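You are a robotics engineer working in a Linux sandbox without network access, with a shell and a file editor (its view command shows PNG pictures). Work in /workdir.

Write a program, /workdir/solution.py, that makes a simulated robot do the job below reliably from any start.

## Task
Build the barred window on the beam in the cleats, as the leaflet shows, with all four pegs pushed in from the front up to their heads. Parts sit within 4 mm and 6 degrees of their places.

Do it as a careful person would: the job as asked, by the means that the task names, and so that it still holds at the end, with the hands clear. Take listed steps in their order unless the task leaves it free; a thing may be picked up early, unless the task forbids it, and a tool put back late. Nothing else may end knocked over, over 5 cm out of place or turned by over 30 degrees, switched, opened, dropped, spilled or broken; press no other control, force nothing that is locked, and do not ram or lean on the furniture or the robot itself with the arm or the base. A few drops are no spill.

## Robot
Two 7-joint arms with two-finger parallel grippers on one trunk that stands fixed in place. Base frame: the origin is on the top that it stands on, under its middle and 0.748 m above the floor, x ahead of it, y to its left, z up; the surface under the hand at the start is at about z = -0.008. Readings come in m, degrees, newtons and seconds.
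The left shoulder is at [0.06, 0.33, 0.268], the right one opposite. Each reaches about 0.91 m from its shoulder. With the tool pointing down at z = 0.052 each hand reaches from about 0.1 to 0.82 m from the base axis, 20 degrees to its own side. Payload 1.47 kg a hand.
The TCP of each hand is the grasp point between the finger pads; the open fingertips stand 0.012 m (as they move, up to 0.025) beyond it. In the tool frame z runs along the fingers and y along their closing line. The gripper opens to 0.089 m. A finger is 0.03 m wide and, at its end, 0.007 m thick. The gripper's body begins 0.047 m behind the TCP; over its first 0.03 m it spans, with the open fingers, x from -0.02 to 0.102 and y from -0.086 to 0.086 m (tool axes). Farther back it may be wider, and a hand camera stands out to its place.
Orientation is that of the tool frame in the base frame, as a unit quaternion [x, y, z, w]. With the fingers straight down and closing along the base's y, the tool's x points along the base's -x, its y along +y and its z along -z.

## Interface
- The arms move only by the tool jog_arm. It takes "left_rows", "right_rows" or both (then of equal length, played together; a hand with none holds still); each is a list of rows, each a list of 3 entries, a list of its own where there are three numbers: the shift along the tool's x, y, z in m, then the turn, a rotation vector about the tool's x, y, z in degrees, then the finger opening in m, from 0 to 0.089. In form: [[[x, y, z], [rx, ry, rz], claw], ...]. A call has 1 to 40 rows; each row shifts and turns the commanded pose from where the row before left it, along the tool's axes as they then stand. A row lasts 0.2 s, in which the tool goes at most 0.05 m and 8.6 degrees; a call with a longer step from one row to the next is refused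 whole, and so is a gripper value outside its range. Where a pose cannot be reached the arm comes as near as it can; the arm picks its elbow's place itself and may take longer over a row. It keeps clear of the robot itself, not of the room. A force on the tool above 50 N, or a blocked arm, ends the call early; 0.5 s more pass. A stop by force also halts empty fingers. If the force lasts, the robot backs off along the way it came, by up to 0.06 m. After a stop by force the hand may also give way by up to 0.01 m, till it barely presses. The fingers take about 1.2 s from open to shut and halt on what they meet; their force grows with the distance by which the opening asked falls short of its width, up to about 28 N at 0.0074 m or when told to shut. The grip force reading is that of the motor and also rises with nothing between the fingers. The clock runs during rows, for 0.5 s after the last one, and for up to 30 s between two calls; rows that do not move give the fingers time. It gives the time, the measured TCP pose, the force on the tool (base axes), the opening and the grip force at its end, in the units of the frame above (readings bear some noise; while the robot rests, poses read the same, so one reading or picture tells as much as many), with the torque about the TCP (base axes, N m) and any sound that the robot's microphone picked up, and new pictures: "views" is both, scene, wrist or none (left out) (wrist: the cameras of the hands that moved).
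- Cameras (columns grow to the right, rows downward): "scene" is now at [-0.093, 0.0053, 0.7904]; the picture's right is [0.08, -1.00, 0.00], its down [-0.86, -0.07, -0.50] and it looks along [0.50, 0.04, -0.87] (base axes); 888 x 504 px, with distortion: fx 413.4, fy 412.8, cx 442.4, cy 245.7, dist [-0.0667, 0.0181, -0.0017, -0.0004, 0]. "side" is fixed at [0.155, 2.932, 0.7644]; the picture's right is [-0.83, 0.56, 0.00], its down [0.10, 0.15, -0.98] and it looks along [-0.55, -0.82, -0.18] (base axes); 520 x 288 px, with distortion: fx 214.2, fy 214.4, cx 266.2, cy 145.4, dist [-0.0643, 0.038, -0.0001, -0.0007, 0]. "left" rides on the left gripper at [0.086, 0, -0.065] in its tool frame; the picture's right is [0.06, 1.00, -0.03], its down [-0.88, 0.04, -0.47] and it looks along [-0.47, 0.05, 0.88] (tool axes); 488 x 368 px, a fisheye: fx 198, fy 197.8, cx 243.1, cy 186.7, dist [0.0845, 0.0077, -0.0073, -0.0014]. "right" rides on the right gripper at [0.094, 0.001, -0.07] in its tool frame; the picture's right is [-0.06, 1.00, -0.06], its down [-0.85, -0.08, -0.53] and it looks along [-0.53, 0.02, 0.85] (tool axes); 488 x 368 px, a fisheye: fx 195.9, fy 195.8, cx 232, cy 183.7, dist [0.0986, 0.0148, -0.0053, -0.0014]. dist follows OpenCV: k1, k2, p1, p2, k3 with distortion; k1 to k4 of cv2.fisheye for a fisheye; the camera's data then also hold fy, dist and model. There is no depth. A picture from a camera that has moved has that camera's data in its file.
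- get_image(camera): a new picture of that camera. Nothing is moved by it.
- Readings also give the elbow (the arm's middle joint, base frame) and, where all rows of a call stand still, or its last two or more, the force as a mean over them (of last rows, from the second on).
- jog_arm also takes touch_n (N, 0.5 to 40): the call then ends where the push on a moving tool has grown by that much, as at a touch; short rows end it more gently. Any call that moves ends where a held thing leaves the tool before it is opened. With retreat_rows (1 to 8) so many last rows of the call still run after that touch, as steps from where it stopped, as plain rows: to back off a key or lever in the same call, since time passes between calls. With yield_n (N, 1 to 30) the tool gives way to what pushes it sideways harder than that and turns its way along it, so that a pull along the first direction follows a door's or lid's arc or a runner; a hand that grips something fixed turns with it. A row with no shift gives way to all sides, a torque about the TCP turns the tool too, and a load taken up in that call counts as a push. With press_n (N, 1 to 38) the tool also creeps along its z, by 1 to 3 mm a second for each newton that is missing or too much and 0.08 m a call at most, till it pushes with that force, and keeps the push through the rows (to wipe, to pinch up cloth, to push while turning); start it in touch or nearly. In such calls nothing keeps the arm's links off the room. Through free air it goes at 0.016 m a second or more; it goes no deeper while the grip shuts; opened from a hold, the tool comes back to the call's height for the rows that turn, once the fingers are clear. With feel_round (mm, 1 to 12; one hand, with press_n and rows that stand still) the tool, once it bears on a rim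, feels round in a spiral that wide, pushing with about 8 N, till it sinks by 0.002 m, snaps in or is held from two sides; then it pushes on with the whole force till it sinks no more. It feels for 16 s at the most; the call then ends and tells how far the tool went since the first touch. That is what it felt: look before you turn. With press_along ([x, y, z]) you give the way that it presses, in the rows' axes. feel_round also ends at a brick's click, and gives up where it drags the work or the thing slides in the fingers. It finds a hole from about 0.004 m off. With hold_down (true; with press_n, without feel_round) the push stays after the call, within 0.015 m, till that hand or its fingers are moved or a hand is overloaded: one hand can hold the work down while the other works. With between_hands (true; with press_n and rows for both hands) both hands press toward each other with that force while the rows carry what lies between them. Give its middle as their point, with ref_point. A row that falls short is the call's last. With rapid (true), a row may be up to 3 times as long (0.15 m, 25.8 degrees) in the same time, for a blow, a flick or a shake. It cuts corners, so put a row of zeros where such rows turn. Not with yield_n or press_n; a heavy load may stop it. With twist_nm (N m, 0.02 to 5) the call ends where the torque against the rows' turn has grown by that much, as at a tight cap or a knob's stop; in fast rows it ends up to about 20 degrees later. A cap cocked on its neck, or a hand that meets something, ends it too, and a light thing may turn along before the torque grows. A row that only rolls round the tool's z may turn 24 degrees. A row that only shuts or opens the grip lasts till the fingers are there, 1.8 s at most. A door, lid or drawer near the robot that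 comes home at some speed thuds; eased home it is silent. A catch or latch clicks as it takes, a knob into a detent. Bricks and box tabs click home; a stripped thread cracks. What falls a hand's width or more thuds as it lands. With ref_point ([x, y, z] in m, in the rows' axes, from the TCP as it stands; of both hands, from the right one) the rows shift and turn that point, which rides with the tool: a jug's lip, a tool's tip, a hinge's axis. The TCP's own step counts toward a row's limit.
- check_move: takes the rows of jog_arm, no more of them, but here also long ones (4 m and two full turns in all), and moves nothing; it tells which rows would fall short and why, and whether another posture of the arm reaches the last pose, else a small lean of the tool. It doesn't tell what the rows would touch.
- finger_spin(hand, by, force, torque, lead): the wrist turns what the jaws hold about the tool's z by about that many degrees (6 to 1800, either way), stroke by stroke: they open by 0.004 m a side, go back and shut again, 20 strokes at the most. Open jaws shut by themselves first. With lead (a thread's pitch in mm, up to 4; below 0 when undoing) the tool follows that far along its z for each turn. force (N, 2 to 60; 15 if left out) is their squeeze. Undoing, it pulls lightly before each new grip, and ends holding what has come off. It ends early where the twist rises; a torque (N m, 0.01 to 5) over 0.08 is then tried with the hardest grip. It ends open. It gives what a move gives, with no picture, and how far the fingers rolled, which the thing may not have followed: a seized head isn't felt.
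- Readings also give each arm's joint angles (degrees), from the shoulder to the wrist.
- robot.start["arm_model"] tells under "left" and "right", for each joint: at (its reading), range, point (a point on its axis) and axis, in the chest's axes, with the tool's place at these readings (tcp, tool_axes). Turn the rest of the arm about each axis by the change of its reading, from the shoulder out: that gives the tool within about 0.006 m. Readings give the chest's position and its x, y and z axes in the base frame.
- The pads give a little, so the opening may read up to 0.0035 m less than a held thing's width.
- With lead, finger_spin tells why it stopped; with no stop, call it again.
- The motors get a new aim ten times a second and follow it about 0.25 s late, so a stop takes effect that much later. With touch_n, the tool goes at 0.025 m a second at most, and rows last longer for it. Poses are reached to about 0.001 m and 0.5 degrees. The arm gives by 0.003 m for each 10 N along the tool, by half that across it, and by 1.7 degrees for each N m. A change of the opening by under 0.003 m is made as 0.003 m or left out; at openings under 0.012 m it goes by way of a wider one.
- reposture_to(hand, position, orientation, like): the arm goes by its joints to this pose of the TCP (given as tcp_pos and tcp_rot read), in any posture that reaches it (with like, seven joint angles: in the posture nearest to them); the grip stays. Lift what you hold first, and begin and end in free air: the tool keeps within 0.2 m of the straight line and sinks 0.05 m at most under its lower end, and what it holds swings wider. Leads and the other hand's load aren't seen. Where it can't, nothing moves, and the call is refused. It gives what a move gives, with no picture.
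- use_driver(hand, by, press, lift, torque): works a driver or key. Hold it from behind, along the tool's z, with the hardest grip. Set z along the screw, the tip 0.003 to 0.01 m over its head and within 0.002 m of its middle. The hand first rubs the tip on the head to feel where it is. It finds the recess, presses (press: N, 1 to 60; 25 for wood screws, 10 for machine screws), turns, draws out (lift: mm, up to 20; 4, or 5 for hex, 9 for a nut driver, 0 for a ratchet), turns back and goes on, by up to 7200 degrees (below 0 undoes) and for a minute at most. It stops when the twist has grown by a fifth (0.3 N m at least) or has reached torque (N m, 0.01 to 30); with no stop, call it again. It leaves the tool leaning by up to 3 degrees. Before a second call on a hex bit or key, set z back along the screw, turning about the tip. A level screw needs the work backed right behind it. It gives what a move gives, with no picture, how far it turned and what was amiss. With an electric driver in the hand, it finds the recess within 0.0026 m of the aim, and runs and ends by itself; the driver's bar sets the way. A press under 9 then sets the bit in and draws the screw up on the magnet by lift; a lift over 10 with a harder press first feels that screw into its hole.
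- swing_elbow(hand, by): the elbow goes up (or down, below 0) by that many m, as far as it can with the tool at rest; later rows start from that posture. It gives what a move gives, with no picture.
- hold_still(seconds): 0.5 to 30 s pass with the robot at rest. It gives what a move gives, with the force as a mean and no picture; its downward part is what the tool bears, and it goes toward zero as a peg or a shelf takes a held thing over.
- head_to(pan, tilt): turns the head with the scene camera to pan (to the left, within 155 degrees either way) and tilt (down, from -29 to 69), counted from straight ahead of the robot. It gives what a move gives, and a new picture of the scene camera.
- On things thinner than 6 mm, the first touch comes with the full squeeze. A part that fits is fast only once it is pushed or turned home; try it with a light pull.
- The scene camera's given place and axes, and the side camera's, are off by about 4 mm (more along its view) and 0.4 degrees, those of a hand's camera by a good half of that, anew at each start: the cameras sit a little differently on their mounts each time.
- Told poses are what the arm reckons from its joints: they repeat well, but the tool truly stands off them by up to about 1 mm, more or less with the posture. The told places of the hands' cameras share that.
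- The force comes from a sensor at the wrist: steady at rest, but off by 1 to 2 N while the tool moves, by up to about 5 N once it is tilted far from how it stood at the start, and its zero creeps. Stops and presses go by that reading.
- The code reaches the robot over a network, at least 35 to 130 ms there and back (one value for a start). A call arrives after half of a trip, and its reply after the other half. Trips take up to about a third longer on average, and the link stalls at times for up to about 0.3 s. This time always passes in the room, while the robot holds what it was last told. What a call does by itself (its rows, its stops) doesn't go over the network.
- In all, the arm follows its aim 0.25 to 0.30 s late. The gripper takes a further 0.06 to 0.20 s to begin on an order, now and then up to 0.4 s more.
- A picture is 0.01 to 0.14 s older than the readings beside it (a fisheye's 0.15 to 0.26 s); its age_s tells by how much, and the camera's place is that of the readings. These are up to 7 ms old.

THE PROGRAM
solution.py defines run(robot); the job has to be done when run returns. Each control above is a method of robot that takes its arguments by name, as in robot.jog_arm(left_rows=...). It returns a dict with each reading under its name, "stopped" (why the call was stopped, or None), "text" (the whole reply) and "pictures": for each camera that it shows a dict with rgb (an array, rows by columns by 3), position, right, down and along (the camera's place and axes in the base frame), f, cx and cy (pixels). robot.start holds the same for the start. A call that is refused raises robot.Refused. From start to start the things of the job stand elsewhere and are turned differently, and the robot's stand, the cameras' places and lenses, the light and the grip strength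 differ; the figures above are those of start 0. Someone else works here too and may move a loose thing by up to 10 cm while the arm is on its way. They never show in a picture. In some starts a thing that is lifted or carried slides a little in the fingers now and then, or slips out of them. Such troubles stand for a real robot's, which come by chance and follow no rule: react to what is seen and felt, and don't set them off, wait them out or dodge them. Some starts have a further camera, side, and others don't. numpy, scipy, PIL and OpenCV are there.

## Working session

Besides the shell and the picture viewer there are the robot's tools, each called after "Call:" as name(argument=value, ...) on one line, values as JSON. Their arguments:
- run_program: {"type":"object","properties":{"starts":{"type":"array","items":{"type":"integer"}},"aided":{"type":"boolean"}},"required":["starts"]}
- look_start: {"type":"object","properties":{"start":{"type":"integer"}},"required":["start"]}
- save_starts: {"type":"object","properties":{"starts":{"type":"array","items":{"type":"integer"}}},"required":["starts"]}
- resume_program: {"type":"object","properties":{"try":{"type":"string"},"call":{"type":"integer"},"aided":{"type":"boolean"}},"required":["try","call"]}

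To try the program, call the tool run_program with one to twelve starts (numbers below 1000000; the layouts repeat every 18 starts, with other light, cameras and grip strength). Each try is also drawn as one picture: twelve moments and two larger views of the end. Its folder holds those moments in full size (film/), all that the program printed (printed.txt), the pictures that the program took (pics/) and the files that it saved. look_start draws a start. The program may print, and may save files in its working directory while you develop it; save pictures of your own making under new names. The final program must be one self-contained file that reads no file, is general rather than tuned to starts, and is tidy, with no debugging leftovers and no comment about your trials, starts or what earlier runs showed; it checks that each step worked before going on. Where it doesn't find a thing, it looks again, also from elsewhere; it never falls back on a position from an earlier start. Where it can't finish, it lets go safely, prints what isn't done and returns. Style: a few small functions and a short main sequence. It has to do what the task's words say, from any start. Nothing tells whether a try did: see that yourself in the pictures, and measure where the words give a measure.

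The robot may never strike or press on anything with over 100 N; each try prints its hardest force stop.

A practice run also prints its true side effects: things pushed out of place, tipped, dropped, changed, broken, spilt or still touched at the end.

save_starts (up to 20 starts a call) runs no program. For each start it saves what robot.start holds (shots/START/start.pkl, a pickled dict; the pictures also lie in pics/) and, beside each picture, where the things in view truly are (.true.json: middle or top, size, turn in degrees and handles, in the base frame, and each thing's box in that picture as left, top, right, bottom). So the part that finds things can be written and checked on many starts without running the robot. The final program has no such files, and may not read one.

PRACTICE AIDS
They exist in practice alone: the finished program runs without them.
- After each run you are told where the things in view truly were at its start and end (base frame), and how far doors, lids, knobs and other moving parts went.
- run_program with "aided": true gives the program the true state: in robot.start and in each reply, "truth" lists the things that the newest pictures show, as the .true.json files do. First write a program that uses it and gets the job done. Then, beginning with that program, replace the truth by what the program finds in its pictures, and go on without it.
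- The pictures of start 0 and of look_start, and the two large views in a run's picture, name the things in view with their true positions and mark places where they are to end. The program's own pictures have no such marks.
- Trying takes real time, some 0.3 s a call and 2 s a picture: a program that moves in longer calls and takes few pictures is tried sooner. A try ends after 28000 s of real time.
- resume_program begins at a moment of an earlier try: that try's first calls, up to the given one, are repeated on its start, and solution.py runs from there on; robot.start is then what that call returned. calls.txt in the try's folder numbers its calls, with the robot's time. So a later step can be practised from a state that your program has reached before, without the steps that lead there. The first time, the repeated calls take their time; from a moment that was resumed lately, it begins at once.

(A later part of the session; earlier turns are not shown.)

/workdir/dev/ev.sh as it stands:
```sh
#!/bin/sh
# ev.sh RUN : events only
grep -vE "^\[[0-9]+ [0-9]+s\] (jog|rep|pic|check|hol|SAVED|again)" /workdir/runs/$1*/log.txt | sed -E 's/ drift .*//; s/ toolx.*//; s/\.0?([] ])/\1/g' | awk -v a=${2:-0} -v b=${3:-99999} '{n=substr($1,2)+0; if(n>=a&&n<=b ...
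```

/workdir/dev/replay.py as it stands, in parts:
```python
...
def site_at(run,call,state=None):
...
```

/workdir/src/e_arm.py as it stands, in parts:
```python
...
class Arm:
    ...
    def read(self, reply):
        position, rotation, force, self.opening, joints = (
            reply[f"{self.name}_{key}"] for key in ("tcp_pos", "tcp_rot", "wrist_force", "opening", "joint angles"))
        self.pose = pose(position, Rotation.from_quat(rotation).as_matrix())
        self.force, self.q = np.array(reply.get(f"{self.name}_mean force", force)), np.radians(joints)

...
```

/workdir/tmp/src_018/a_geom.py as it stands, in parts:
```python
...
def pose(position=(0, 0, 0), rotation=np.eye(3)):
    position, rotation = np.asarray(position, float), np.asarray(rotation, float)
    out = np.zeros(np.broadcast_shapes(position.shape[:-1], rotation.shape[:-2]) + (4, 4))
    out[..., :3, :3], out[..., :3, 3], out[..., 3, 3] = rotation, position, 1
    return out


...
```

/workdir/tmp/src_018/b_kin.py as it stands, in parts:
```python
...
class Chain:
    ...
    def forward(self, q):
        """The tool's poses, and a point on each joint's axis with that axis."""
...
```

```bash
cd /workdir && cat src/h_plan.py src/i_work.py
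```

```text
# ---------------------------------------------------------------- choosing a grip

TILTS = range(-90, 91, 15)
GRIPS = {  # heights on the part; turns of the hand round it; its tilts; how far beyond the TCP that height is held
    "post": [((0.055, 0.03, 0), turn(Z, [0, 90]), TILTS, (0.008, 0.016, 0.023))],
    "bar": [((0.066, 0.04, 0), [UPRIGHT], TILTS, (0.005, 0.013, 0.021, 0.023))],
    "collar": [((0.014, 0.004), [UPRIGHT], TILTS, (0.018, 0.021, 0.023))],
    "strap": [((0,), [UPRIGHT], (0,), (0.016, 0.02, 0.0225, 0.024))],
    "top beam": [((0,), [UPRIGHT], (0, -15, 15), (0.012, 0.024)), ((0,), turn(X, [90]), (0,), (0.034,)),
                 ((0,), shift(y=-0.01) @ turn(X, [90]), (-40, 40), (0.034,))],
    "peg": [((0,), shift(y=-0.005) @ turn(Z, [90, -90]), (-20, -14, 0, 14, 20), (0.0235, 0.026)),  # across the head
            ((0.005,), turn(Z, [0, 180]), (-50, 50), (0.0272,)),                                # by a corner of it
            ((0,), turn(Z, [0, 180]), (-25, 25), (0.0304,))]}
SPINS = {"post": turn(Z, [0, 180]), "bar": turn(Z, np.arange(0, 360, 15)), "collar": turn(Z, np.arange(0, 360, 15)),
         "strap": turn(Z, [0, 180]), "top beam": turn(Z, [0, 180]), "peg": turn(Y, [0, 90, 180, 270])}
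LET_GO, SLACK = 0.008, 0.004
WORK_SPACE = box((-0.4, 0.4), (-0.4, 0.25), (0, 0.1))[None]

Grip = namedtuple("Grip", "penalty tool width opening")
Plan = namedtuple("Plan", "cost arm part place grip take give q_take q_give")
Place = namedtuple("Place", "seat out entry leeway mates hover", defaults=(Z, 0, 0, (), 0.032))
Place.__doc__ = """Where a part belongs, the direction from which it comes, how far out it first meets its mates,
how far out it may be let go, those mates, and how far short of them it stops to be looked at."""


def grips(part):
    """The ways to hold a part, with the tool's pose in the part's frame, best first."""
    found = []
    for rank, family in enumerate(GRIPS[part.kind]):
        for (i, height), (_, turned), (_, tilt), (j, depth), (k, gap) in product(
                *map(enumerate, [*family, (0.013, 0.007)])):
            tool = shift(z=height * part.scale) @ turned @ turn(Y, 180 + tilt) @ shift(z=-depth)
            width = np.ptp(carry(part.solids[0], CORNERS) @ tool[:3, 1])
            found.append(Grip(rank + 0.25 * (i + j) + 0.6 * k + abs(tilt) / 150, tool, width, width + gap))
    return sorted(found, key=lambda grip: grip.penalty)


def stand_off(part):
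    """How far the hand stays back from a part before and after it holds it."""
    return {"post": 0.09, "bar": 0.09, "peg": 0.033}.get(part.kind, 0.06)


def swept(boxes, by):
    return np.vstack([pose(share * by) @ boxes for share in (0, 0.33, 0.67, 1)])


def rate_gives(arm, place, gives, hand, obstacles):
    """For each pose of the tool on a part: how far out from its place it has to let go, postures and costs.

    Once the part is in the hand, less room will do.
    """
    outs, slack = np.arange(0, place.entry + place.hover + 0.002, 0.003), SLACK * bool(arm.load)
    way = pose(outs[:, None] * place.out)[:, None] @ place.seat @ gives
    gaps = clearance(way.reshape(-1, 1, 4, 4) @ hand, obstacles).reshape(way.shape[:2]) + slack / 4
    last = np.minimum(np.maximum.accumulate(gaps[::-1] < (0.002 if place.entry else 0)).sum(0), len(outs) - 1)
    goals, costs = way[last, np.arange(len(gives))], np.full((len(gives), 2), np.inf)
    postures, near = np.zeros((len(gives), 2, 7)), outs[last] <= place.leeway + slack
    if near.any():
        postures[near], costs[near] = rate(arm, goals[near], hand, obstacles, -slack / 4)
    costs += (outs[last] / (place.leeway + SLACK) + 0.3 * (lean(-goals[:, :3, 2]) / 90) ** 2)[:, None]
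    return outs[last], postures, costs


def plan_move(site, part, place, obstacles, doubt):
    """The cheapest arm and grip that take a part to a place, or None. With doubt, the choice varies."""
    spins, plan = SPINS[part.kind], None
    turns = spins if part.kind in ("peg", "top beam") else np.vstack([spins, turn(X, 180) @ spins])
    for grip, arm in product(grips(part), site.arms):
        if plan and 1.5 * grip.penalty + 1.2 > plan.cost:
            break
        hand, fixed = arm.hand(grip.opening), np.vstack([obstacles, site.other(arm).column])
        if clearance((grip.tool @ hand[:4])[None], part.solids)[0] < 0.003:
            continue
        takes, gives = turns @ grip.tool, spins @ grip.tool
        q_take, take_costs = rate(arm, part.pose @ takes, swept(hand, -stand_off(part) * Z), fixed, 0.0005)
        if np.isinf(take_costs).all():
            continue
        _, q_give, give_costs = rate_gives(arm, place, gives, arm.hand(grip.width + LET_GO), fixed)
        costs = (take_costs.reshape(-1, 1) + give_costs.ravel() + grip.penalty + RANDOM.uniform(0, doubt)
                 + RANDOM.uniform(0, doubt, (take_costs.size, 1))
                 + 0.08 * np.abs(q_take.reshape(-1, 1, 7) - q_give.reshape(-1, 7)).max(-1))
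        i, j = np.unravel_index(costs.argmin(), costs.shape)
        if costs[i, j] < (plan.cost if plan else np.inf):
            plan = Plan(costs[i, j], arm, part, place, grip, takes[i // 2], gives[j // 2],
                        q_take.reshape(-1, 7)[i], q_give.reshape(-1, 7)[j])
    return plan


def cheapest(plans, good):
    """The first plan that costs less than good, else the cheapest, else None."""
    found = []
    for plan in filter(None, plans):
        found.append(plan)
        if plan.cost < good:
            break
    return min(found, key=lambda plan: plan.cost, default=None)


def free_spots(site, part, rest, obstacles):
    """Poses in which a part rests steadily on flat ground with room round it, those easiest to get to first."""
    spots = carry(site.frame @ box((-0.68, 0.68), (-0.25, 0.36), (0, 0)), RANDOM.uniform(-1, 1, (1500, 3)))
    poses = pose(spots * (1, 1, 0)) @ turn(Z, RANDOM.uniform(0, 360, len(spots))) @ rest
    corners = carry(poses, part.corners)
    heights = ground(corners + 0.015 * unit(corners - poses[:, None, :3, 3]), site.frame @ FLOORS)
    poses[:, 2, 3] = heights[:, 0] - corners[..., 2].min(1)
    things = obstacles[carry(obstacles, CORNERS)[..., 2].max(1) > site.beam.centre[2] + 0.002]
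    things = np.vstack([things, MAST, site.frame @ WORK_SPACE if part.kind == "top beam" else NO_BOXES]
                       + [arm.column for arm in site.arms])
    poses = poses[(np.ptp(heights, axis=1) == 0) & (clearance(poses[:, None] @ part.solids, things, 0.04) > 0.035)
                  & (np.abs(carry(inverse(site.beam.pose), corners)[..., :2]) < (0.7, 0.38)).all((1, 2))]
    return poses[np.argsort(np.linalg.norm(poses[:, :3, 3] - site.beam.centre, axis=1)
                            + RANDOM.uniform(0, 0.3, len(poses)))[:12]]


def plan_stopover(site, part, place, doubt):
    """A plan to set a part down at a spot from where it can be taken to its place, or None."""
    def both_legs(spot):
        onward = plan_move(site, part.moved(spot), place, obstacles, doubt)
        plan = onward and plan_move(site, part, Place(spot), obstacles, doubt)
        return plan and plan._replace(cost=plan.cost + onward.cost)

    obstacles, rest = site.obstacles(part), LYING if part.kind in ("post", "bar") else UPRIGHT
    return cheapest(map(both_legs, free_spots(site, part, rest, obstacles)), 4.5 + 2 * doubt)


# ---------------------------------------------------------------- handling a part

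def take(site, plan):
    """Looks at a part once more, grips it and lifts it."""
    arm, part, up = plan.arm, plan.part, stand_off(plan.part) * Z
    make_room(site, arm, arm.boxes(np.linspace(plan.q_take, plan.q_give, 4)))
    arm.grip(plan.grip.opening)
    travel(site, arm, pose(up) @ part.pose @ plan.take, plan.q_take)
    was = part.pose
    views = [site.view(arm)]
    score = confirm(part, views, site.parts(part), level(part, (3, 3, 0.5), (0.2, 0.2, 3)), reaches=FAR)
    log("take", part.kind, round(score, 2), ((part.pose - was)[:3, 3] * 1000).round(1), round(apart(was, part.pose)[1], 1)); dump(views, [part], "t")
    if score < (0.2 if part.kind == "peg" else 0.33):
        site.lose(part)
        raise Trouble(f"a {part.kind} is no longer where it was")
    arm.glide(pose(up) @ part.pose @ plan.take)
    if not arm.feel(-up, 6, 0.004):
        arm.move(shift(z=0.001) @ arm.aim)
    if apart(arm.pose, part.pose @ plan.take)[0] < 0.005:
        arm.grip(0)
    if not -0.004 < arm.opening - plan.grip.width < 0.003:
        arm.grip(plan.grip.opening)
        arm.feel(up, 10, 0.005)
        site.lose(part)
        raise Trouble(f"the fingers missed a {part.kind}")
    offset = (inverse(arm.pose) @ part.pose @ plan.take)[:3, 3]
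    arm.load, arm.hold = part, pose(offset * (1, 0, 1)) @ inverse(plan.give)
    arm.glide(pose(up) @ arm.aim, step=0.012)


def let_go(arm, away):
    """Opens the fingers a little, draws them back and takes the hand away from its load."""
    part, arm.load = arm.load, None
    part.pose = arm.pose @ arm.hold
    arm.grip(min(arm.opening + LET_GO, WIDE))
    back = arm.aim @ shift(z=-0.013)
    arm.move(back, back, pose(away) @ back, step=0.012, rest=1)


def bring(site, arm, place, doubt=0.0):
    """Carries the load, as it is now held, to a little way outside a place."""
    gives, obstacles = SPINS[arm.load.kind] @ inverse(arm.hold), np.vstack([site.obstacles(arm.load), site.other(arm).column])
    _, postures, costs = rate_gives(arm, place, gives, arm.hand(arm.opening + LET_GO), obstacles)
    costs += 0.08 * np.abs(postures - arm.q).max(-1) + RANDOM.uniform(0, doubt, costs.shape)
    for i, j in best_few(costs):
        with suppress(NoWay):
            arm.hold = inverse(gives[i])
            needed = arm.boxes(np.linspace(arm.q, postures[i, j], 4))
            if clearance(site.other(arm).boxes()[None, len(COLUMN):], needed, 0.12)[0] < 0.12:
                make_room(site, arm, needed)
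            travel(site, arm, pose((place.entry + place.hover) * place.out) @ place.seat @ gives[i], postures[i, j])
            return postures[i, j]
    raise NoWay(f"the {arm.load.kind} can't be brought to its place as it is held")


def set_down(site, arm, place):
    bring(site, arm, place)
    arm.feel(-(place.hover + 0.01) * Z, 4, 0.002)
    let_go(arm, stand_off(arm.load) * Z)


def put_aside(site, arm):
    """Sets the load down wherever there is room for it."""
    for rest in RESTS[arm.load.kind][::-1]:
        for spot in free_spots(site, arm.load, rest, site.obstacles(arm.load)):
            with suppress(NoWay):
                return set_down(site, arm, Place(spot))
    raise NoWay(f"there is no room to set a {arm.load.kind} down")


# ---------------------------------------------------------------- fitting a part in

def slid_holds(arm, hold, views):
    """The likeliest ways in which the load may have slid or turned between the fingers."""
    holds = hold[None]
    for children, scatter in ((6000, 1), (80, 0.25), (80, 0.1)):
        steps = RANDOM.normal(0, scatter, (len(holds), children, 6)) * spread((10, 0, 13), (0, 14, 0))
        brood = (twist(steps * RANDOM.choice([0.1, 1], steps.shape)) @ holds[:, None]).reshape(-1, 4, 4)
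        holds = brood[np.argsort(-sum(view.scores(arm.load.edges[::2], arm.pose @ brood, 0) for view in views))]
        holds = holds[np.sort(np.unique(np.floor(holds[:, (0, 2), 3] / 0.008), axis=0, return_index=True)[1])[:25]]
    return [hold, *holds[:4]]


def lengthwise_holds(arm, hold, views):
    """The likeliest holds that differ only by a slide along the load, which few of its edges show."""
    along, edges = np.eye(3)[np.ptp(arm.load.corners, axis=0).argmax()], arm.load.edges
    holds = hold @ pose(np.outer(np.arange(-0.04, 0.04, 0.0007), along))
    scores = sum(view.scores(edges[np.abs(edges[:, 3:6] @ along) < 0.9], arm.pose @ holds, 1) for view in views)
    peaks = np.flatnonzero(scores == maximum_filter1d(scores, 13))
    return [hold, *holds[peaks[np.argsort(-scores[peaks])[:4]]]]


def play(site, part):
    """A built-in part's freedom to sway about the bottom beam."""
    foot = pose(part.centre * (1, 1, 0) + site.point(0, 0, 0.03) * Z, site.beam.pose[:3, :3])
    return foot, {"beam": spread(0, 0), "top beam": spread(1, 0.3)}.get(part.kind, spread((0.3, 0.3, 0.5), 0.5))


def fit_beside(site, part, freedom, mates, views):
    """Fits a part together with the bottom beam and its mates. Gives its support and the mates as seen."""
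    seen = [mate.moved(mate.pose) for mate in (site.beam, *mates)]
    free = [(part, *freedom)] + [(mate, *play(site, mate)) for mate in seen]
    return fit(free, views, site.parts(part, site.beam, *mates), FAR, sway=2.5)[0], seen[1:]


def sight_in(site, arm, place):
    """Sees with both hands' cameras how the load is held. Gives the seat, shifted to where its mates' tops are."""
    def trial(guess):
        load = arm.load.moved(arm.pose @ guess)
        support, mates = fit_beside(site, load, (arm.pose, spread((3, 1, 3), (0.7, 4, 0.7))), place.mates, views)
        slid = np.abs(carry(load.pose - arm.pose @ arm.hold, load.corners)).max()
        return support - min(0.04, 5 * slid), inverse(arm.pose) @ load.pose, mates

    views, hold = [site.view(arm), site.view(site.other(arm))], arm.hold
    for guesses in (slid_holds, lengthwise_holds) * 2:
        support, hold, mates = best(map(trial, guesses(arm, hold, views)))
    mouth = shift(*place.seat[:2, 3], site.point(0, 0, 0.21)[2])
    drifts = [(mate.pose @ inverse(was.pose) @ mouth - mouth)[:3, 3] for mate, was in zip(mates, place.mates)]
    note(site, views, [arm.load.moved(arm.pose @ hold), site.beam, *mates], arm, arm.load.moved(arm.pose @ hold), support, [], np.array(drifts or [0 * Z]))
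    if support < 0.35:
        raise Trouble(f"the {arm.load.kind} can't be made out in the hand")
    arm.hold = hold
    return pose(np.mean(drifts or [0 * Z], 0)) @ place.seat


def watch(site, arm, place, posture):
    """Takes the other hand's camera to where it sees the load meet its place, across the first camera's view."""
    leading = (arm.load.corners @ place.seat[:3, :3].T @ place.out).min()
    mouth = place.seat[:3, 3] + (place.entry + leading) * place.out
    across = np.cross(place.out, mouth - (arm.aim @ arm.mount)[:3, 3])
    aim_camera(site, site.other(arm), mouth, 0.11 + 0.7 * arm.load.corners.max(), np.outer(SIDES, across),
               arm.boxes(posture[None]))


def line_up(site, arm, place, aside):
    """Brings the load in line with its place, or a little aside, just outside it.

    Gives the tool's pose for letting go, or None if the load has slid too far for the hand to stay where it is.
    """
    for _ in range(3):
        before = arm.hold
        seat = pose(aside) @ sight_in(site, arm, place)
        give = inverse(arm.hold)
        releases, _, costs = rate_gives(arm, place, give[None], arm.hand(arm.opening + LET_GO), site.obstacles(arm.load))
        if np.isinf(costs).all() or apart(inverse(before), give)[0] > 0.015 or apart(before, arm.hold)[1] > 5:
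            return None
        outside = pose((place.entry + 0.008) * place.out) @ seat
        distance, degrees = apart(arm.pose @ arm.hold, outside)
        arm.glide(outside @ give, rest=2)
        if distance < 0.004 and degrees < 2:
            break
    return pose(releases[0] * place.out) @ seat @ give


def slide_in(arm, place, goal, force):
    """Pushes the load in toward the tool's goal. Tells whether it is far enough in to be let go."""
    arm.push(((goal - arm.pose)[:3, 3] @ place.out - 0.001) * place.out, force)
    out = (arm.pose @ arm.hold - place.seat)[:3, 3] @ place.out
    log("out", round(out * 1000, 1), "of", round(place.entry * 1000), "goal", round((goal @ arm.hold - place.seat)[:3, 3] @ place.out * 1000), force)
    return out < place.leeway + SLACK


def put_in(site, arm, place):
    """Carries the load to its place and fits it in under the eye of the other hand."""
    for attempt in range(5):
        watch(site, arm, place, bring(site, arm, place, 0.2 * attempt))
        goal = line_up(site, arm, place, np.cross(place.out, RANDOM.normal(0, 0.0004 * attempt, 3)))
        if goal is not None:
            outside = arm.aim
            if slide_in(arm, place, goal, 15 + attempt):
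                site.lose(arm.load)
                return let_go(arm, stand_off(arm.load) * place.out)
            arm.glide(outside, step=0.008)
    raise Trouble(f"a {arm.load.kind} would not go in")


def press_home(site, part, place, force):
    """Pushes a part the rest of its way with the tips of shut fingers, with about that force at most."""
    spin, tilt, roll = np.array(list(product(range(0, 360, 10), (10, 30, 45, 60, 70, 76), range(0, 360, 90)))).T
    outward = pose(rotation=Rotation.align_vectors(place.out, Z)[0].as_matrix())
    turned = outward @ turn(Z, spin) @ turn(Y, 180 - tilt) @ turn(Z, roll)
    tips = carry(turned, CORNERS * (0.014, 0.006, 0) + (fingertip(0) - 0.003) * Z)
    leading = (tips @ place.out < (tips @ place.out).min(1, keepdims=True) + 1e-4)[..., None]
    face = place.seat[:3, 3] + (part.corners @ place.seat[:3, :3].T @ place.out).max() * place.out
    homes = pose(face - tips.mean(1, where=leading)) @ turned
    run_up = ((part.centre - place.seat[:3, 3]) @ place.out + 0.012) * place.out
    choices = []
    for arm in site.arms:
        free = clearance(homes[:, None] @ arm.hand(0), site.obstacles()) > 0.003
        goals, obstacles = pose(run_up) @ homes[free], np.vstack([site.obstacles(), site.other(arm).column])
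        postures, costs = rate(arm, goals, arm.hand(0), obstacles, 0.002)
        costs += (tilt[free, None] / 80) ** 2 + RANDOM.uniform(0, 0.2, costs.shape)
        choices += [(costs[i, j], arm, goals[i], postures[i, j]) for i, j in best_few(costs)]
    for cost, arm, goal, posture in sorted(choices, key=lambda choice: choice[0]):
        with suppress(NoWay):
            log("PUSH", arm.name, round(cost, 1), (inverse(site.beam.pose) @ goal)[:3, (0, 2)].T.round(2))
            make_room(site, arm, arm.boxes(posture[None]))
            arm.grip(0)
            travel(site, arm, goal, posture, part.boxes())
            arm.push(-run_up - 0.016 * place.out, force)
            return arm.glide(goal, step=0.01)
    raise NoWay(f"the {part.kind} can't be pushed home")
```

```bash
cd /workdir && cat src/k_main.py dev/hook.py dev/build.sh dev/resume.sh dev/tr.sh dev/q.sh; cat dev/replay.py
```

```text
# ---------------------------------------------------------------- the job

Step = namedtuple("Step", "kind x z entry leeway reach")  # reach: how far off the part's mates stand
STEPS = [*(Step("post", side * POST_X, 0.115, 0.03, 0, 0) for side in SIDES),
         *(Step("bar", x, 0.115, 0.021, 0, 0) for x in BAR_X[::-1]),
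         *(Step("collar", x, 0.062, 0.171, 0.138, 0.02) for x in BAR_X[[0, -1]]),
         Step("strap", 0, 0.087, 0.127, 0.088, 0.13),
         *(Step("collar", x, 0.112, 0.121, 0.088, 0.02) for x in BAR_X[[0, -1]]),
         Step("strap", 0, 0.137, 0.077, 0.038, 0.13),
         Step("top beam", 0, 0.21, 0.03, 0, 0.2),
         *(Step("peg", side * POST_X, z, 0.048, 0.03, z) for z, side in product((0.024, 0.206), SIDES))]


def place_of(site, step):
    """Pegs come from the front, all else from above."""
    y, out, hover, kinds = ((-0.033, -site.beam.pose[:3, 1], 0.009, ["top beam"]) if step.kind == "peg"
                            else (0, Z, 0.032, ["bar", "post"]))
    mates = [part for part in site.built
             if part.kind in kinds and np.linalg.norm((part.centre - site.point(step.x, 0))[:2]) < step.reach]
    return Place(site.at(step.x, y, step.z), out, step.entry * site.beam.scale, step.leeway * site.beam.scale, mates, hover)


def follow_board(site, views):
    """Sees whether a push has slid the board, and if so, notes where all that is on it has gone."""
    def trial(back):
        beam = site.beam.moved(site.at(0, back, 0))
        return fit([(beam, *level(beam, (6, 6, 0), (0, 0, 2)))], views, site.parts(site.beam), (9, *FAR))[0] - back, beam

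    support, beam = best(map(trial, (0, 0.007, 0.014)))
    slid = beam.pose @ inverse(site.beam.pose)
    log("BOARD", round(support, 2), ((inverse(site.beam.pose) @ beam.pose)[:2, 3] * 1000).round(1), round(apart(slid, UPRIGHT)[1], 2))
    if support > 0.45 and np.abs(carry(beam.pose - site.beam.pose, beam.corners)).max() > 0.0025:
        for part in site.parts() + site.lost:
            part.pose = slid @ part.pose


def seen_out(site, part, place, views):
    """How far the views show a part to stand out of its seat; None where they don't show it on its way in."""
    def trial(out):
        guess = part.moved(pose(out * place.out) @ place.seat)
        return fit_beside(site, guess, level(guess, 2, 1.5), (), views)[0], guess.pose

    support, seen = best(map(trial, np.arange(0, place.entry, 0.004)))
    log("SEEN", part.kind, round(support, 2), views and ((inverse(place.seat) @ seen)[:3, 3] * 1000).round(1), views and np.degrees(rotvec(inverse(place.seat) @ seen)).round(1)); dump(views, [part.moved(seen), site.beam], "c")
    if support < 0.42 or np.linalg.norm(np.cross((seen - place.seat)[:3, 3], place.out)) > 0.005:
        return None
    part.pose = seen
    return (seen - place.seat)[:3, 3] @ place.out


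def bring_home(site, part, step):
    """Looks whether a part is in its place, and pushes it in where it stands out. Tells whether it is home."""
    for force in (15, 20, 26, None):
        views = []
        for arm, side in zip(site.arms, SIDES):
            views += look_at(site, arm, place_of(site, step).seat[:3, 3], 0.15 + 0.5 * part.corners.max(),
                             (-0.6 * side, 1, -0.7), (-0.6 * side, -1, -0.7))
        if not views:
            raise NoWay(f"the {part.kind} can't be looked at")
        if part.kind == "peg":
            follow_board(site, views)
        place = place_of(site, step)
        out = seen_out(site, part, place, views)
        if out is None:
            return False
        if out < 0.0025:
            site.lost.remove(part)
            site.built.append(part.moved(place.seat))
            return True
        if force:
            press_home(site, part, place, force)
    raise Trouble(f"a {part.kind} won't go home")


def carry_out(site, plan):
    logplan(site, plan)
    take(site, plan)
    (put_in if plan.place.entry else set_down)(site, plan.arm, plan.place)


def build_in(site, step, doubt):
    """One move toward having a part in its place. Tells whether it is in."""
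    kind = step.kind
    for part in [part for part in site.lost[::-1] if part.kind == kind]:
        if np.linalg.norm((part.centre - site.point(step.x, 0))[:2]) < 0.1 and bring_home(site, part, step):
            return True
        look_for(site, part)
    place = place_of(site, step)
    parts = sorted((part for part in site.loose if part.kind == kind),
                   key=lambda part: np.linalg.norm(part.centre - place.seat[:3, 3]))
    plan = cheapest((plan_move(site, part, place, site.obstacles(part), doubt) for part in parts), 2 + doubt)
    plan = plan or cheapest((plan_stopover(site, part, place, doubt) for part in parts), np.inf)
    if not plan:
        raise Trouble(f"no {kind} can be gripped")
    carry_out(site, plan)
    return False


def clear_top_beam(site, doubt):
    """One move toward having the top beam where the bars won't hem it in. Tells whether it is there."""
    for part in [part for part in site.lost if part.kind == "top beam"]:
        look_for(site, part)
    for part in site.loose:
        if part.kind == "top beam" and clearance(part.cores()[None], site.frame @ WORK_SPACE)[0] < 0:
            plan = plan_stopover(site, part, Place(site.at(0, 0, 0.21), Z, 0.03), doubt)
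            if not plan:
                raise Trouble("there is no room for the top beam")
            carry_out(site, plan)
            return False
    return True


def empty_hands(site):
    """Sets down what a hand still holds, and notes what it has lost."""
    site.keep_out = NO_BOXES
    for arm in site.arms:
        if arm.load:
            arm.grip(0)
            if arm.opening > 0.004:
                put_aside(site, arm)
                continue
            arm.load.pose = arm.pose @ arm.hold
            site.lose(arm.load)
            arm.load = None


def persist(site, move, *arguments):
    """Repeats a move till it tells that it is done, choosing more freely after each trouble."""
    troubles = 0
    for _ in range(12):
        try:
            empty_hands(site)
            if move(site, *arguments, min(0.3 * troubles, 1.5)):
                return save(site)
        except Trouble as trouble:
            troubles += 1
            log("TROUBLE", trouble)
    raise Trouble("gave up")


def run(robot):
    site = Site(robot)
    if not restore(site):
        survey(site)
        save(site)
    done = len(site.built)
    for step in STEPS[done:]:
        if step.kind == "bar":
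            persist(site, clear_top_beam)
        persist(site, build_in, step)
    for arm in site.arms:
        make_room(site, arm)


# ================= dev hook (not part of the final program)
import pickle, time, traceback, sys
np.set_printoptions(precision=4, suppress=True, linewidth=200)
_LOG = open("log.txt", "w", buffering=1)
_S = {"n": 0, "t": 0.0, "site": None, "truth": {}}
def log(*a): print(" ".join(" ".join(map(str, ("[%d %.0fs]" % (_S["n"], _S["t"]), *a))).split()).replace("[ ", "[").replace(" ]", "]"), file=_LOG)
class _Spy:
    def __init__(s, r): s.r = r; s.start = r.start; s.Refused = r.Refused
    def __getattr__(s, name):
        f = getattr(s.r, name)
        def call(**k):
            try: d = f(**k)
            except s.r.Refused as e:
                log("  rep REFUSED"); raise
            _S["n"] += 1; _S["t"] = d.get("time_s", _S["t"]); _S["last"] = d
            if _S["t"] - _S.setdefault("tp", _S["t"]) > globals().get("LIMIT", 700): raise RuntimeError("no progress")
            for p in d.get("pictures", {}).values(): p["n"] = _S["n"]
            if d.get("truth"): _S["truth"][_S["n"]] = d["truth"]
            h = "left" if "left_rows" in k or "left" in (k.get("hand"), k.get("camera")) else "right"
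            known = ('left_', 'right_', 'time_s', 'chest', 'head pan', 'left joints allow', 'right joints allow', 'truth', 'stops so far')
            extra = [l[:260] for l in d["text"].split("\n") if not l.startswith(known)]
            opts = {a: (np.round(b, 3).tolist() if isinstance(b, (list, float)) else b) for a, b in k.items() if not a.endswith("rows") and a not in ("hand", "camera", "position", "orientation", "like")}
            if name == "check_move":
                if "fall short" in " ".join(d) or _S["n"] < 5: log("  check", h, extra)
            elif name == "get_image": log("  pic", h)
            else:
                T = pose(d[h + "_tcp_pos"], Rotation.from_quat(d[h + "_tcp_rot"]).as_matrix())
                site = _S["site"]
                W = site.beam.pose if site and site.beam else np.eye(4)
                T = inverse(W) @ T; G = inverse(W) @ _S.get("goal", W)
                extra = [e for e in extra if not e.startswith("stopped in row")]
                log("  " + name[:3], h, len(k.get(h + "_rows", [])), opts or "", "p", (T[:3, 3] * 1000).round(1), "t%.0f" % lean(-T[:3, 2]), "e", ((T - G)[:3, 3] * 1000).round(1), np.degrees(rotvec(T @ inverse(G))).round(1), "F", (np.array(d[h + "_wrist_force"]) @ W[:3, :3]).round(1),
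                    "M", (np.array(d[h + "_wrist_torque"]) @ W[:3, :3]).round(2), "w %.1f" % (1000 * d[h + "_opening"]), "q", np.round(d[h + "_joint angles"]).astype(int), (d["stopped"] or "").replace("the force on the tool changed by as much as was asked; the commanded pose now lies on the row's line, as far along as the tool got", "TOUCH"), extra or "")
            return d
        return call
def _vdump(v): return dict(picture=v.picture, arm=v.arm.name, hands=v.hands, err=v.arm.camera_error)
_Site_init = Site.__init__
def _init(self, robot): _Site_init(self, robot); _S["site"] = self
Site.__init__ = _init
RESUME = globals().get("RESUME")
def _pd(ps): return [(p.kind, p.pose.tolist(), float(p.scale)) for p in ps]
def save(site):
    _S["tp"] = _S["t"]
    st = dict(leaflet=site.leaflet.tolist(), beam=_pd([site.beam]), loose=_pd(site.loose), built=_pd(site.built), err=[a.camera_error.tolist() for a in site.arms], mount=[a.mount.tolist() for a in site.arms],
              model=_S.setdefault("model", site.arms[0].robot.start.get("arm_model")))
    pickle.dump(st, open("state_%04d.pkl" % _S["n"], "wb")); log("SAVED", len(site.built))
def restore(site):
    if not RESUME: return False
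    mk = lambda l: [Part(k, np.array(p), s) for k, p, s in l]
    site.beam, site.loose, site.built, site.keep_out = mk(RESUME["beam"])[0], mk(RESUME["loose"]), mk(RESUME["built"]), NO_BOXES
    site.leaflet = np.array(RESUME["leaflet"])
    for a, e, m in zip(site.arms, RESUME["err"], RESUME["mount"]): a.camera_error, a.mount = np.array(e), np.array(m)
    return True
def logplan(site, p):
    W = inverse(site.beam.pose)
    log("PLAN", p.part.kind, p.arm.name, "cost %.1f" % p.cost, "from", (W @ p.part.pose)[:3, 3].round(3), "to", (W @ p.place.seat)[:3, 3].round(3), "tilts %.0f %.0f" % (lean(-(p.part.pose @ p.take)[:3, 2]), lean(-(p.place.seat @ p.give)[:3, 2])),
        "toolx", (W @ p.place.seat @ p.give)[:3, 0].round(1), np.degrees(p.q_take).round(), np.degrees(p.q_give).round())
def dump(views, parts, tag="v"):
    vs = [dict(_vdump(v), picture=dict(v.picture, rgb=cv2.imencode(".png", v.picture["rgb"])[1])) for v in views]
    site = _S["site"]
    pickle.dump(dict(views=vs, parts=_pd(parts), all=_pd(site.parts()), tools={a.name: (a.pose, a.hold if a.load else None) for a in site.arms}), open("%s_%04d.pkl" % (tag, _S["n"]), "wb"))
def note(site, views, parts, arm, load, trials, supports, drift):
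    D = inverse(arm.pose) @ load.pose @ inverse(arm.hold)
    log("sight", load.kind, np.round(trials, 2), np.round(supports[1:], 2), "dhold", (D[:3, 3] * 1000).round(1), np.degrees(rotvec(D)).round(1), "drift", (drift @ site.beam.pose[:3, :3] * 1000).round(1))
    dump(views, parts)
def _wrap(name):
    f = getattr(Arm, name)
    def g(self, *a, **k):
        _S["goal"] = a[-1] if name == "move" else self.chain.forward(a[0][None])[0][0]
        return f(self, *a, **k)
    setattr(Arm, name, g)
_wrap("move"); _wrap("reposture")
_run = run
def run(robot):
    t0 = time.time(); c0 = time.process_time()
    spy = _Spy(robot)
    if RESUME:
        _S["n"] = RESUME["n"]
        spy.start = dict(spy.hold_still(seconds=0.5), arm_model=RESUME["model"], pictures={n: spy.get_image(camera=n)["pictures"][n] for n in ("left", "right")})
    try: _run(spy)
    except Exception: log(traceback.format_exc()); print(traceback.format_exc()[-200:])
    print("built", len(_S["site"].built), "calls %d robot %.0fs real %.0fs cpu %.0fs" % (_S["n"], _S["t"], time.time() - t0, time.process_time() - c0))
    if _S["truth"]: pickle.dump(_S["truth"], open("truth.pkl", "wb"))
#!/bin/sh
# build.sh [extra files...] : concatenates the sources (and dev extras) into solution.py
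cd /workdir && cat src/*.py "$@" > solution.py && python -m py_compile solution.py && wc -l solution.py
#!/bin/sh
# resume.sh RUN CALL [extra files] : builds solution.py with the state saved at that call
cd /workdir; R=$1; N=$2; shift; shift
python -c "
import pickle,glob,json,pprint
d=pickle.load(open(glob.glob('runs/$R*/state_%04d.pkl'%$N)[0],'rb')); d['n']=$N
print('\nRESUME =',pprint.pformat(json.loads(json.dumps(d,default=lambda a:a.tolist())),width=200,compact=True))" > tmp/state.py && dev/build.sh "$@" tmp/state.py dev/hook.py && (cd tmp; python ../solution.py)
#!/bin/sh
# tr.sh RUN : only what is out of the ordinary
/workdir/dev/ev.sh $1 ${2:-0} ${3:-99999} | awk '
/PLAN/ {plan=$0; started=1; next}
!started {next}
/ take / {s=($4=="top")?$6:$5; if (s>0.4 || ($4=="peg" && s>0.25)) next}
/ sight / {s=($4=="top")?$6:$5; l=$0; sub(/.*dhold/,"",l); gsub(/[][-]/," ",l); n=split(l,a," "); m=0; for(i=1;i<=n;i++) if(a[i]+0>m) m=a[i]+0; if (s>0.55 && m<4) next}
/\] out / {if ($4-$8<2.5) next}
/BOARD/ {l=$0; sub(/.*BOARD/,"",l); gsub(/[][-]/," ",l); split(l,a," "); if (a[1]>0.5 && a[3]<3) next}
/SEEN/ {s=($4=="top")?$6:$5; l=$0; sub(/.*SEEN[^[]*/,"",l); gsub(/[][-]/," ",l); n=split(l,a," "); m=0; for(i=1;i<=3;i++) if(a[i]+0>m) m=a[i]+0; if (s>0.55 && m<2.5) next}
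/Traceback/ {next}
{if (plan!="") {sub(/ cost [0-9.]*/,"",plan); print plan}; plan=""; sub(/ \[\] dhold/,""); if (/PUSH/) sub(/ \[\[.*/,""); print}' | sed -E 's/^\[([0-9]+) [0-9]+s\]/\1/' | uniq -c -f1 | sed -E 's/^ *1 //; s/^ *([0-9]+) ([0-9]+ )/\1x \2/; s/([[ -])0\./\1./g'
#!/bin/sh
# q.sh RUN FROM TO : moves with joint angles
awk -v a=$2 -v b=$3 '{n=substr($1,2)+0; if(n>=a&&n<=b) print}' /workdir/runs/$1*/log.txt | grep -v "\] pic \|locate" | sed -E "s/ e \[.* w / w/; s/^\[([0-9]+) [0-9]+s\]/\1/; s/\.0?([] ])/\1/g; s/ hand would fall short//; s/the arm would //; s/ of the arm reaches the last pose//; s/ reaches the last pose from here//" | cut -c1-${4:-190}
# site_at(run, call): rebuilds the Site of a run at a call (state file + joint readings from the log)
exec(open('/workdir/dev/lib.py').read())
import re
def site_at(run,call,state=None):
    d=glob.glob('/workdir/runs/%s*'%run)[0]; s=int(d.split('start')[1])
    fs=[f for f in sorted(glob.glob(d+'/state_*.pkl')) if int(f[-8:-4])<=call]
    st=pickle.load(open(state or fs[-1],'rb'))
    start=pickle.load(open('/workdir/shots/%d/start.pkl'%(s if os.path.exists('/workdir/shots/%d'%s) else s%18),'rb')); start['arm_model']=st['model']
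    site=Site(types.SimpleNamespace(start=start)); mk=lambda l:[Part(k,np.array(p),s) for k,p,s in l]
    site.beam,site.loose,site.built,site.keep_out=mk(st['beam'])[0],mk(st['loose']),mk(st['built']),NO_BOXES; site.leaflet=np.array(st['leaflet'])
    for a,e,m in zip(site.arms,st['err'],st['mount']):
        a.camera_error,a.mount=np.array(e),np.array(m)
        for l in open(d+'/log.txt'):
            m=re.match(r'\[(\d+) \d+s\] (?:jog|rep) %s .* w ([\d.]+) q \[([^\]]*)\]'%a.name,l)
            if m and int(m[1])<=call: a.opening=float(m[2])/1000; a.q=np.radians(list(map(float,m[3].split())))
        a.pose=a.aim=a.chain.forward(a.q[None])[0][0]
    return site
```

```bash
cd /workdir && head -c 1500 runs/021_start40/calls.txt; echo; grep -n "check_move" runs/021_start40/calls.txt | tail -2 | cut -c1-600; echo; dev/tr.sh 021_start40 | tail -30 | cut -c1-230
```

```text
1 0.1 s get_image
2 0.2 s get_image
3 0.8 s check_move
4 3.4 s jog_arm
5 3.5 s get_image
6 4.0 s check_move
7 4.8 s jog_arm
8 7.4 s reposture_to
9 7.4 s check_move
10 8.8 s jog_arm
11 8.9 s get_image
12 9.5 s check_move
13 12.1 s jog_arm
14 12.2 s get_image
15 12.7 s check_move
16 13.7 s jog_arm
17 16.0 s reposture_to
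18 16.0 s check_move
19 17.6 s jog_arm
20 17.6 s get_image
21 18.4 s check_move
22 26.8 s jog_arm
23 26.9 s get_image
24 27.4 s check_move
25 28.4 s jog_arm
26 29.7 s reposture_to
27 29.8 s check_move
28 31.2 s jog_arm
29 31.3 s get_image
30 31.8 s check_move
31 34.8 s jog_arm
32 34.9 s get_image
33 35.5 s check_move
34 40.5 s jog_arm
35 40.5 s get_image
36 41.3 s check_move
37 42.3 s jog_arm
38 46.1 s reposture_to
39 46.2 s check_move
40 47.6 s jog_arm
41 47.7 s get_image
42 54.7 s check_move
43 57.5 s jog_arm
44 58.3 s check_move
45 59.3 s jog_arm
46 61.7 s reposture_to
47 61.8 s check_move
48 64.0 s jog_arm
49 64.0 s get_image
50 64.8 s check_move
51 68.2 s jog_arm
52 68.2 s get_image
53 69.1 s check_move
54 72.9 s jog_arm
55 73.0 s get_image
56 73.9 s check_move
57 75.5 s jog_arm
58 78.9 s reposture_to
59 78.9 s check_move
60 81.0 s jog_arm
61 81.0 s get_image
62 81.6 s check_move
63 83.2 s jog_arm
64 86.6 s reposture_to
65 86.7 s check_move
66 88.7 s jog_arm
67 89.5 s check_move
68 90.3 s jog_arm
69 93.2 s reposture_to
70 93.2 s check_move
71 95.3 s jog_arm
72 95.3 s get_image
73 96.1 s check_move
74 98.7 s jog_arm
75 98.8 s get_image
76 99.4 s check_move
7
1079:1079 1743.4 s check_move
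1081:1081 1746.5 s check_move

305 sight bar .78 [.6 -.1 -8.8] [-.3 -.4 -0]
628 PLAN collar left from [.21 -.048 .02] to [.101 -0 .105] tilts 15 15
650 sight collar .7 [2.6 -.8 -1.8] [-.3 -4 .1]
653 sight collar .68 [-3.7 -0 0] [-1 5.9 .2]
678 PLAN strap right from [.143 .155 .016] to [0 0 .128] tilts 0 0
696 TROUBLE there is no place for the hand
781 PLAN peg right from [.08 -.092 .007] to [-.155 -.031 .022] tilts 14 14
802 TROUBLE the peg can't be brought to its place as it is held
814 PLAN peg right from [.085 -.151 -.002] to [-.155 -.031 .022] tilts 14 14
836 TROUBLE the peg can't be brought to its place as it is held
842 PLAN peg right from [.044 -.168 -.002] to [-.155 -.031 .022] tilts 14 14
858 TROUBLE the peg can't be brought to its place as it is held
866 PLAN peg right from [.081 -.156 -.002] to [-.155 -.031 .022] tilts 14 14
888 TROUBLE the peg can't be brought to its place as it is held
897 PLAN peg right from [-.052 -.088 .006] to [-.155 -.031 .022] tilts 14 14
922 TROUBLE the peg can't be brought to its place as it is held
928 PLAN peg right from [-.089 -.094 .006] to [-.155 -.031 .022] tilts 16 14
942 TROUBLE the peg can't be brought to its place as it is held
949 PLAN peg left from [-.17 .124 .006] to [-.155 -.031 .022] tilts 14 14
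959 TROUBLE the peg can't be brought to its place as it is held
966 PLAN peg right from [.057 -.155 -.003] to [-.155 -.031 .022] tilts 14 14
989 TROUBLE the peg can't be brought to its place as it is held
995 PLAN peg right from [.155 .118 .007] to [-.155 -.031 .022] tilts 14 14
1011 TROUBLE the peg can't be brought to its place as it is held
1017 PLAN peg right from [.018 -.144 -.003] to [-.155 -.031 .022] tilts 14 14
1040 TROUBLE the peg can't be brought to its place as it is held
1046 PLAN peg right from [.049 -.181 -.003] to [-.155 -.031 .022] tilts 14 14
1058 TROUBLE the peg can't be brought to its place as it is held
1064 PLAN peg right from [-.024 -.186 -.002] to [-.155 -.031 .022] tilts 14 14
1081 TROUBLE the peg can't be brought to its place as it is held
```

```bash
cd /workdir && dev/q.sh 021_start40 781 806 330; echo; dev/tr.sh 021_start44 | tail -26 | head -6 | cut -c1-200
```

```text
781 SEEN top beam 0.94 [0 -0.2 0.2] [-0.3 0 0]
781 SAVED 15
781 PLAN peg right cost 3 from [0.08 -0.092 0.007] to [-0.155 -0.031 0.022] tilts 14 14 toolx [-0 -1 -0.2] [74 9 -2 145 -32 25 -75] [77 43 -3 86 -16 50 -87]
783 jog left 26 p [-419.2 -466.6 365.5] t0 w54.5 q [10 -92 -26 114 -54 147 -158]
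784 jog right 1 p [50 97.1 332.3] t39 w28.1 q [30 18 2 82 33 99 61]
786 jog right 1 p [50 97.1 332.3] t39 w28.1 q [30 18 2 82 33 99 61]
787 rep right 0 p [80.2 -103.4 328.4] t14 w28.1 q [69 -19 7 120 -12 75 -99]
789 jog right 8 p [81.2 -103.2 62.6] t14 w28.1 q [64 3 10 146 -28 31 -80]
790 take peg 0.42 [2.3 0 -0.2] 2.7
791 jog right 1 p [80.5 -101.1 62.4] t14 w28.1 q [64 4 9 145 -28 32 -77]
792 jog right 9 {'touch_n': 6} p [80 -101.3 28.8] t14 w28.1 q [64 9 8 144 -34 27 -71]
793 jog right 1 p [80 -101.4 28.7] t14 w14.7 q [64 9 8 144 -34 27 -71]
794 jog right 3 p [80 -101.5 61.7] t14 w14.7 q [63 4 10 145 -28 32 -77]
796 jog right 10 p [80.1 -100.4 497.8] t14 w14.7 q [66 -9 10 83 -12 104 -101]
797 rep right 0 p [-6.7 -118 498.6] t14 w14.7 q [79 11 3 58 -15 110 -95]
798 check right ['right: row 2 (row 2: meet the other arm; short by 0.194 m and 0 degrees; no clear posture; it does with the tool turned by [-9.0, 12.0, -3] degrees about the base axes)']
800 jog right 3 p [56.9 -142.4 413.9] t14 w14.7 q [78 -10 5 98 -13 92 -89]
801 rep right 0 p [45.3 -115.4 546.9] t14 w14.7 q [76 7 6 54 -17 118 -98]
802 check right ['right: row 2 (row 2: meet the other arm; short by 0.194 m and 0 degrees; no clear posture; it does with the tool turned by [-9.0, 12.0, -3] degrees about the base axes)']
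802 TROUBLE the peg can't be brought to its place as it is held
803 jog right 1 p [45.5 -115.3 546.9] t14 w14.7 q [76 7 6 54 -17 118 -98]
805 jog left 1 p [-419.2 -466.5 365.5] t0 w54.5 q [10 -92 -26 114 -54 147 -158]
806 rep left 0 p [-482.2 -272.2 365.6] t0 w54.5 q [58 -96 -21 112 -54 154 -152]

879 PLAN peg left from [.082 -.099 .006] to [-.163 -.033 .024] tilts 22 20
902 TROUBLE the peg can't be brought to its place as it is held
914 PLAN peg left from [.161 .105 .006] to [-.163 -.033 .024] tilts 20 20
928 TROUBLE the peg can't be brought to its place as it is held
934 PLAN peg left from [-.155 .132 .006] to [-.163 -.033 .024] tilts 14 14
948 TROUBLE the peg can't be brought to its place as it is held
```

```bash
cd /workdir && cat dev/lib.py | head -30; cat > tmp/a1.py <<'E'
exec(open('/workdir/dev/replay.py').read())
site=site_at('021_start40',802)
print(site.beam.pose.round(3), site.beam.scale)
for a in site.arms:
    T,p,ax=a.chain.forward(a.q[None]); print(a.name,np.degrees(a.q).round(),p[0].round(3),T[0,:3,3].round(3)); print(np.degrees(a.chain.low).round(),np.degrees(a.chain.high).round())
a=site.arms[1]; T,p,ax=a.chain.forward(np.radians([[77,43,-3,86,-16,50,-87]])); print(p[0].round(3),T[0].round(3))
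E
OMP_NUM_THREADS=1 python tmp/a1.py; dev/q.sh 021_start44 879 903 300 | grep -v "^8[89]. jog"
```

```text
import glob,pickle,time,types,sys,os
exec(compile(''.join(open(f).read() for f in sorted(glob.glob('/workdir/src/*.py'))),'SRC','exec'))
sys.path.insert(0,'/workdir/dev')
import truth as TR
np.set_printoptions(precision=4,suppress=True,linewidth=200)
def mkviews(dumps,arms=None):
    arms=arms or {n:types.SimpleNamespace(name=n,camera_error=np.zeros(6)) for n in ('left','right')}
    return [View(d['picture'],arms[d['arm']],d['hands']) for d in dumps],arms
def load_survey(d):
    D=pickle.load(open(d+'/survey.pkl','rb')); far,arms=mkviews(D['views']); close,_=mkviews(D['close'],arms)
    beam=Part('beam',*D['beam'])
    fit([(beam,beam.pose,spread(8,(0,0,2)))],far,reaches=(5,4,3,2),calibrate=True)
    sup=fit([(beam,beam.pose,spread(8,(0,0,2)))],far+close,reaches=(6,4,3,2,1.5,1.5),calibrate=True)
    return far,close,arms,beam,sup[0]
COL={'beam':(0,255,0),'top beam':(0,255,255),'post':(255,255,0),'bar':(0,0,255),'collar':(255,0,255),'strap':(255,128,0),'peg':(0,0,255)}
def overlay(v,parts,k=2,boxes=(),gamma=0.8,label=''):
    im=cv2.resize((255*(v.picture['rgb'][...,::-1]/255.)**gamma).astype(np.uint8),None,fx=k,fy=k,interpolation=cv2.INTER_CUBIC)
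    cores=np.vstack([p.cores() for p in parts]) if parts else NO_BOXES
    for p in parts:
        pts=v.match(p,v.eye,cores,1.5)[0]
        for u in v.project(pts)[0]: cv2.circle(im,tuple(np.rint(((u+0.5)*k-0.5)*8).astype(int)),8,COL[p.kind],-1,cv2.LINE_AA,3)
    for b in boxes:
        e=block_edges(np.eye(4))[:,:3]; uv,ins=v.project(carry(b,e))
        for u in uv[ins]: im[int((u[1]+.5)*k),int((u[0]+.5)*k)]=(255,255,255)
    im=cv2.rotate(im,cv2.ROTATE_180); cv2.putText(im,'%s %s %s'%(v.picture.get('n',''),v.arm.name,label),(5,18),0,0.6,(0,255,255),2); return im
def sheet(ims,cols,out='/workdir/tmp/m.png'):
    ims=list(ims)
    while len(ims)%cols: ims.append(ims[0]*0)
    cv2.imwrite(out,np.vstack([np.hstack(ims[i:i+cols]) for i in range(0,len(ims),cols)]))
def load_dump(f):
[[-0.142  0.99  -0.     0.313]
 [-0.99  -0.142 -0.     0.109]
 [-0.     0.     1.     0.002]
 [ 0.     0.     0.     1.   ]] 0.9370777281037301
left [  10.  -92.  -26.  114.  -54.  147. -158.] [[ 0.06   0.33   0.268]
 [ 0.06   0.33   0.268]
 [-0.229  0.381  0.258]
 [-0.226  0.404  0.305]
 [-0.143  0.542  0.617]
 [-0.143  0.542  0.617]
 [-0.084  0.589  0.519]] [-0.086  0.59   0.369]
[-175. -116. -175.   -3. -175.  -95. -175.] [175. 118. 175. 181. 175. 178. 175.]
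right [ 76.   7.   6.  54. -17. 118. -98.] [[ 0.06  -0.33   0.268]
 [ 0.06  -0.33   0.268]
 [ 0.069 -0.295  0.559]
 [ 0.076 -0.244  0.552]
 [ 0.115  0.015  0.786]
 [ 0.115  0.015  0.786]
 [ 0.16   0.085  0.695]] [0.196 0.08  0.55 ]
[-175. -116. -175.   -3. -175.  -95. -175.] [175. 118. 175. 181. 175. 178. 175.]
[[ 0.06  -0.33   0.268]
 [ 0.06  -0.33   0.268]
 [ 0.105 -0.135  0.482]
 [ 0.116 -0.098  0.447]
 [ 0.204  0.204  0.292]
 [ 0.204  0.204  0.292]
 [ 0.235  0.277  0.197]] [[-0.959  0.137  0.247  0.272]
 [ 0.134  0.991 -0.029  0.273]
 [-0.249  0.005 -0.969  0.052]
 [ 0.     0.     0.     1.   ]]
879 SEEN top beam 0.93 [0.2 -0.1 0.5] [-0.1 -0 0]
879 SAVED 15
879 PLAN peg left cost 5 from [0.082 -0.099 0.006] to [-0.163 -0.033 0.024] tilts 22 20 toolx [-0 -0.9 -0.3] [42 -15 -13 173 -116 -1 -76] [35 -26 -31 172 125 -18 55]
882 rep right 0 p [533.2 279.7 359.4] t0 w56.8 q [1 14 -1 77 0 89 60]
888 rep left 0 p [72.7 -109.6 322.1] t22 w27.9 q [-22 -50 30 133 -143 -76 -42]
891 take peg 0.46 [2.5 -2.1 0] 1.2
896 check left ["left: row 16 (row 16: meet the robot's body; short by 0.114 m and 0 degrees; no clear posture; it does with the tool turned by [-14.0, 0.0, -5] degrees about the base axes)"]
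897 check left ["left: row 15, 16 (row 15: meet the robot's body; short by 0.004 m and 1 degrees; no clear posture; it does with the tool turned by [-14.0, 0.0, -5] degrees about the base axes)"]
898 check left ["left: row 17 (row 17: meet the robot's body; short by 0.208 m and 0 degrees; no clear posture; it does with the tool turned by [-14.0, 0.0, -5] degrees about the base axes)"]
899 check left ["left: row 17 (row 17: meet the robot's body; short by 0.2 m and 0 degrees; no clear posture; it does with the tool turned by [-14.0, 0.0, -5] degrees about the base axes)"]
901 jog left 9 p [68.1 -137 443.3] t21 w15.6 q [-5 -39 23 107 -157 -89 -22]
901 rep REFUSED
902 check left ['left: row 12, 13, 14, 15, 16 (row 12: joint 1, 6 at its end (1 is at the shoulder); short by 0.072 m and 16 degrees; no clear posture; it does with the tool turned by [-14.0, 0.0, -5] degrees about the ']
902 TROUBLE the peg can't be brought to its place as it is held
903 jog left 1 p [68.4 -137.1 443] t21 w15.6 q [-5 -39 23 108 -157 -89 -22]
```

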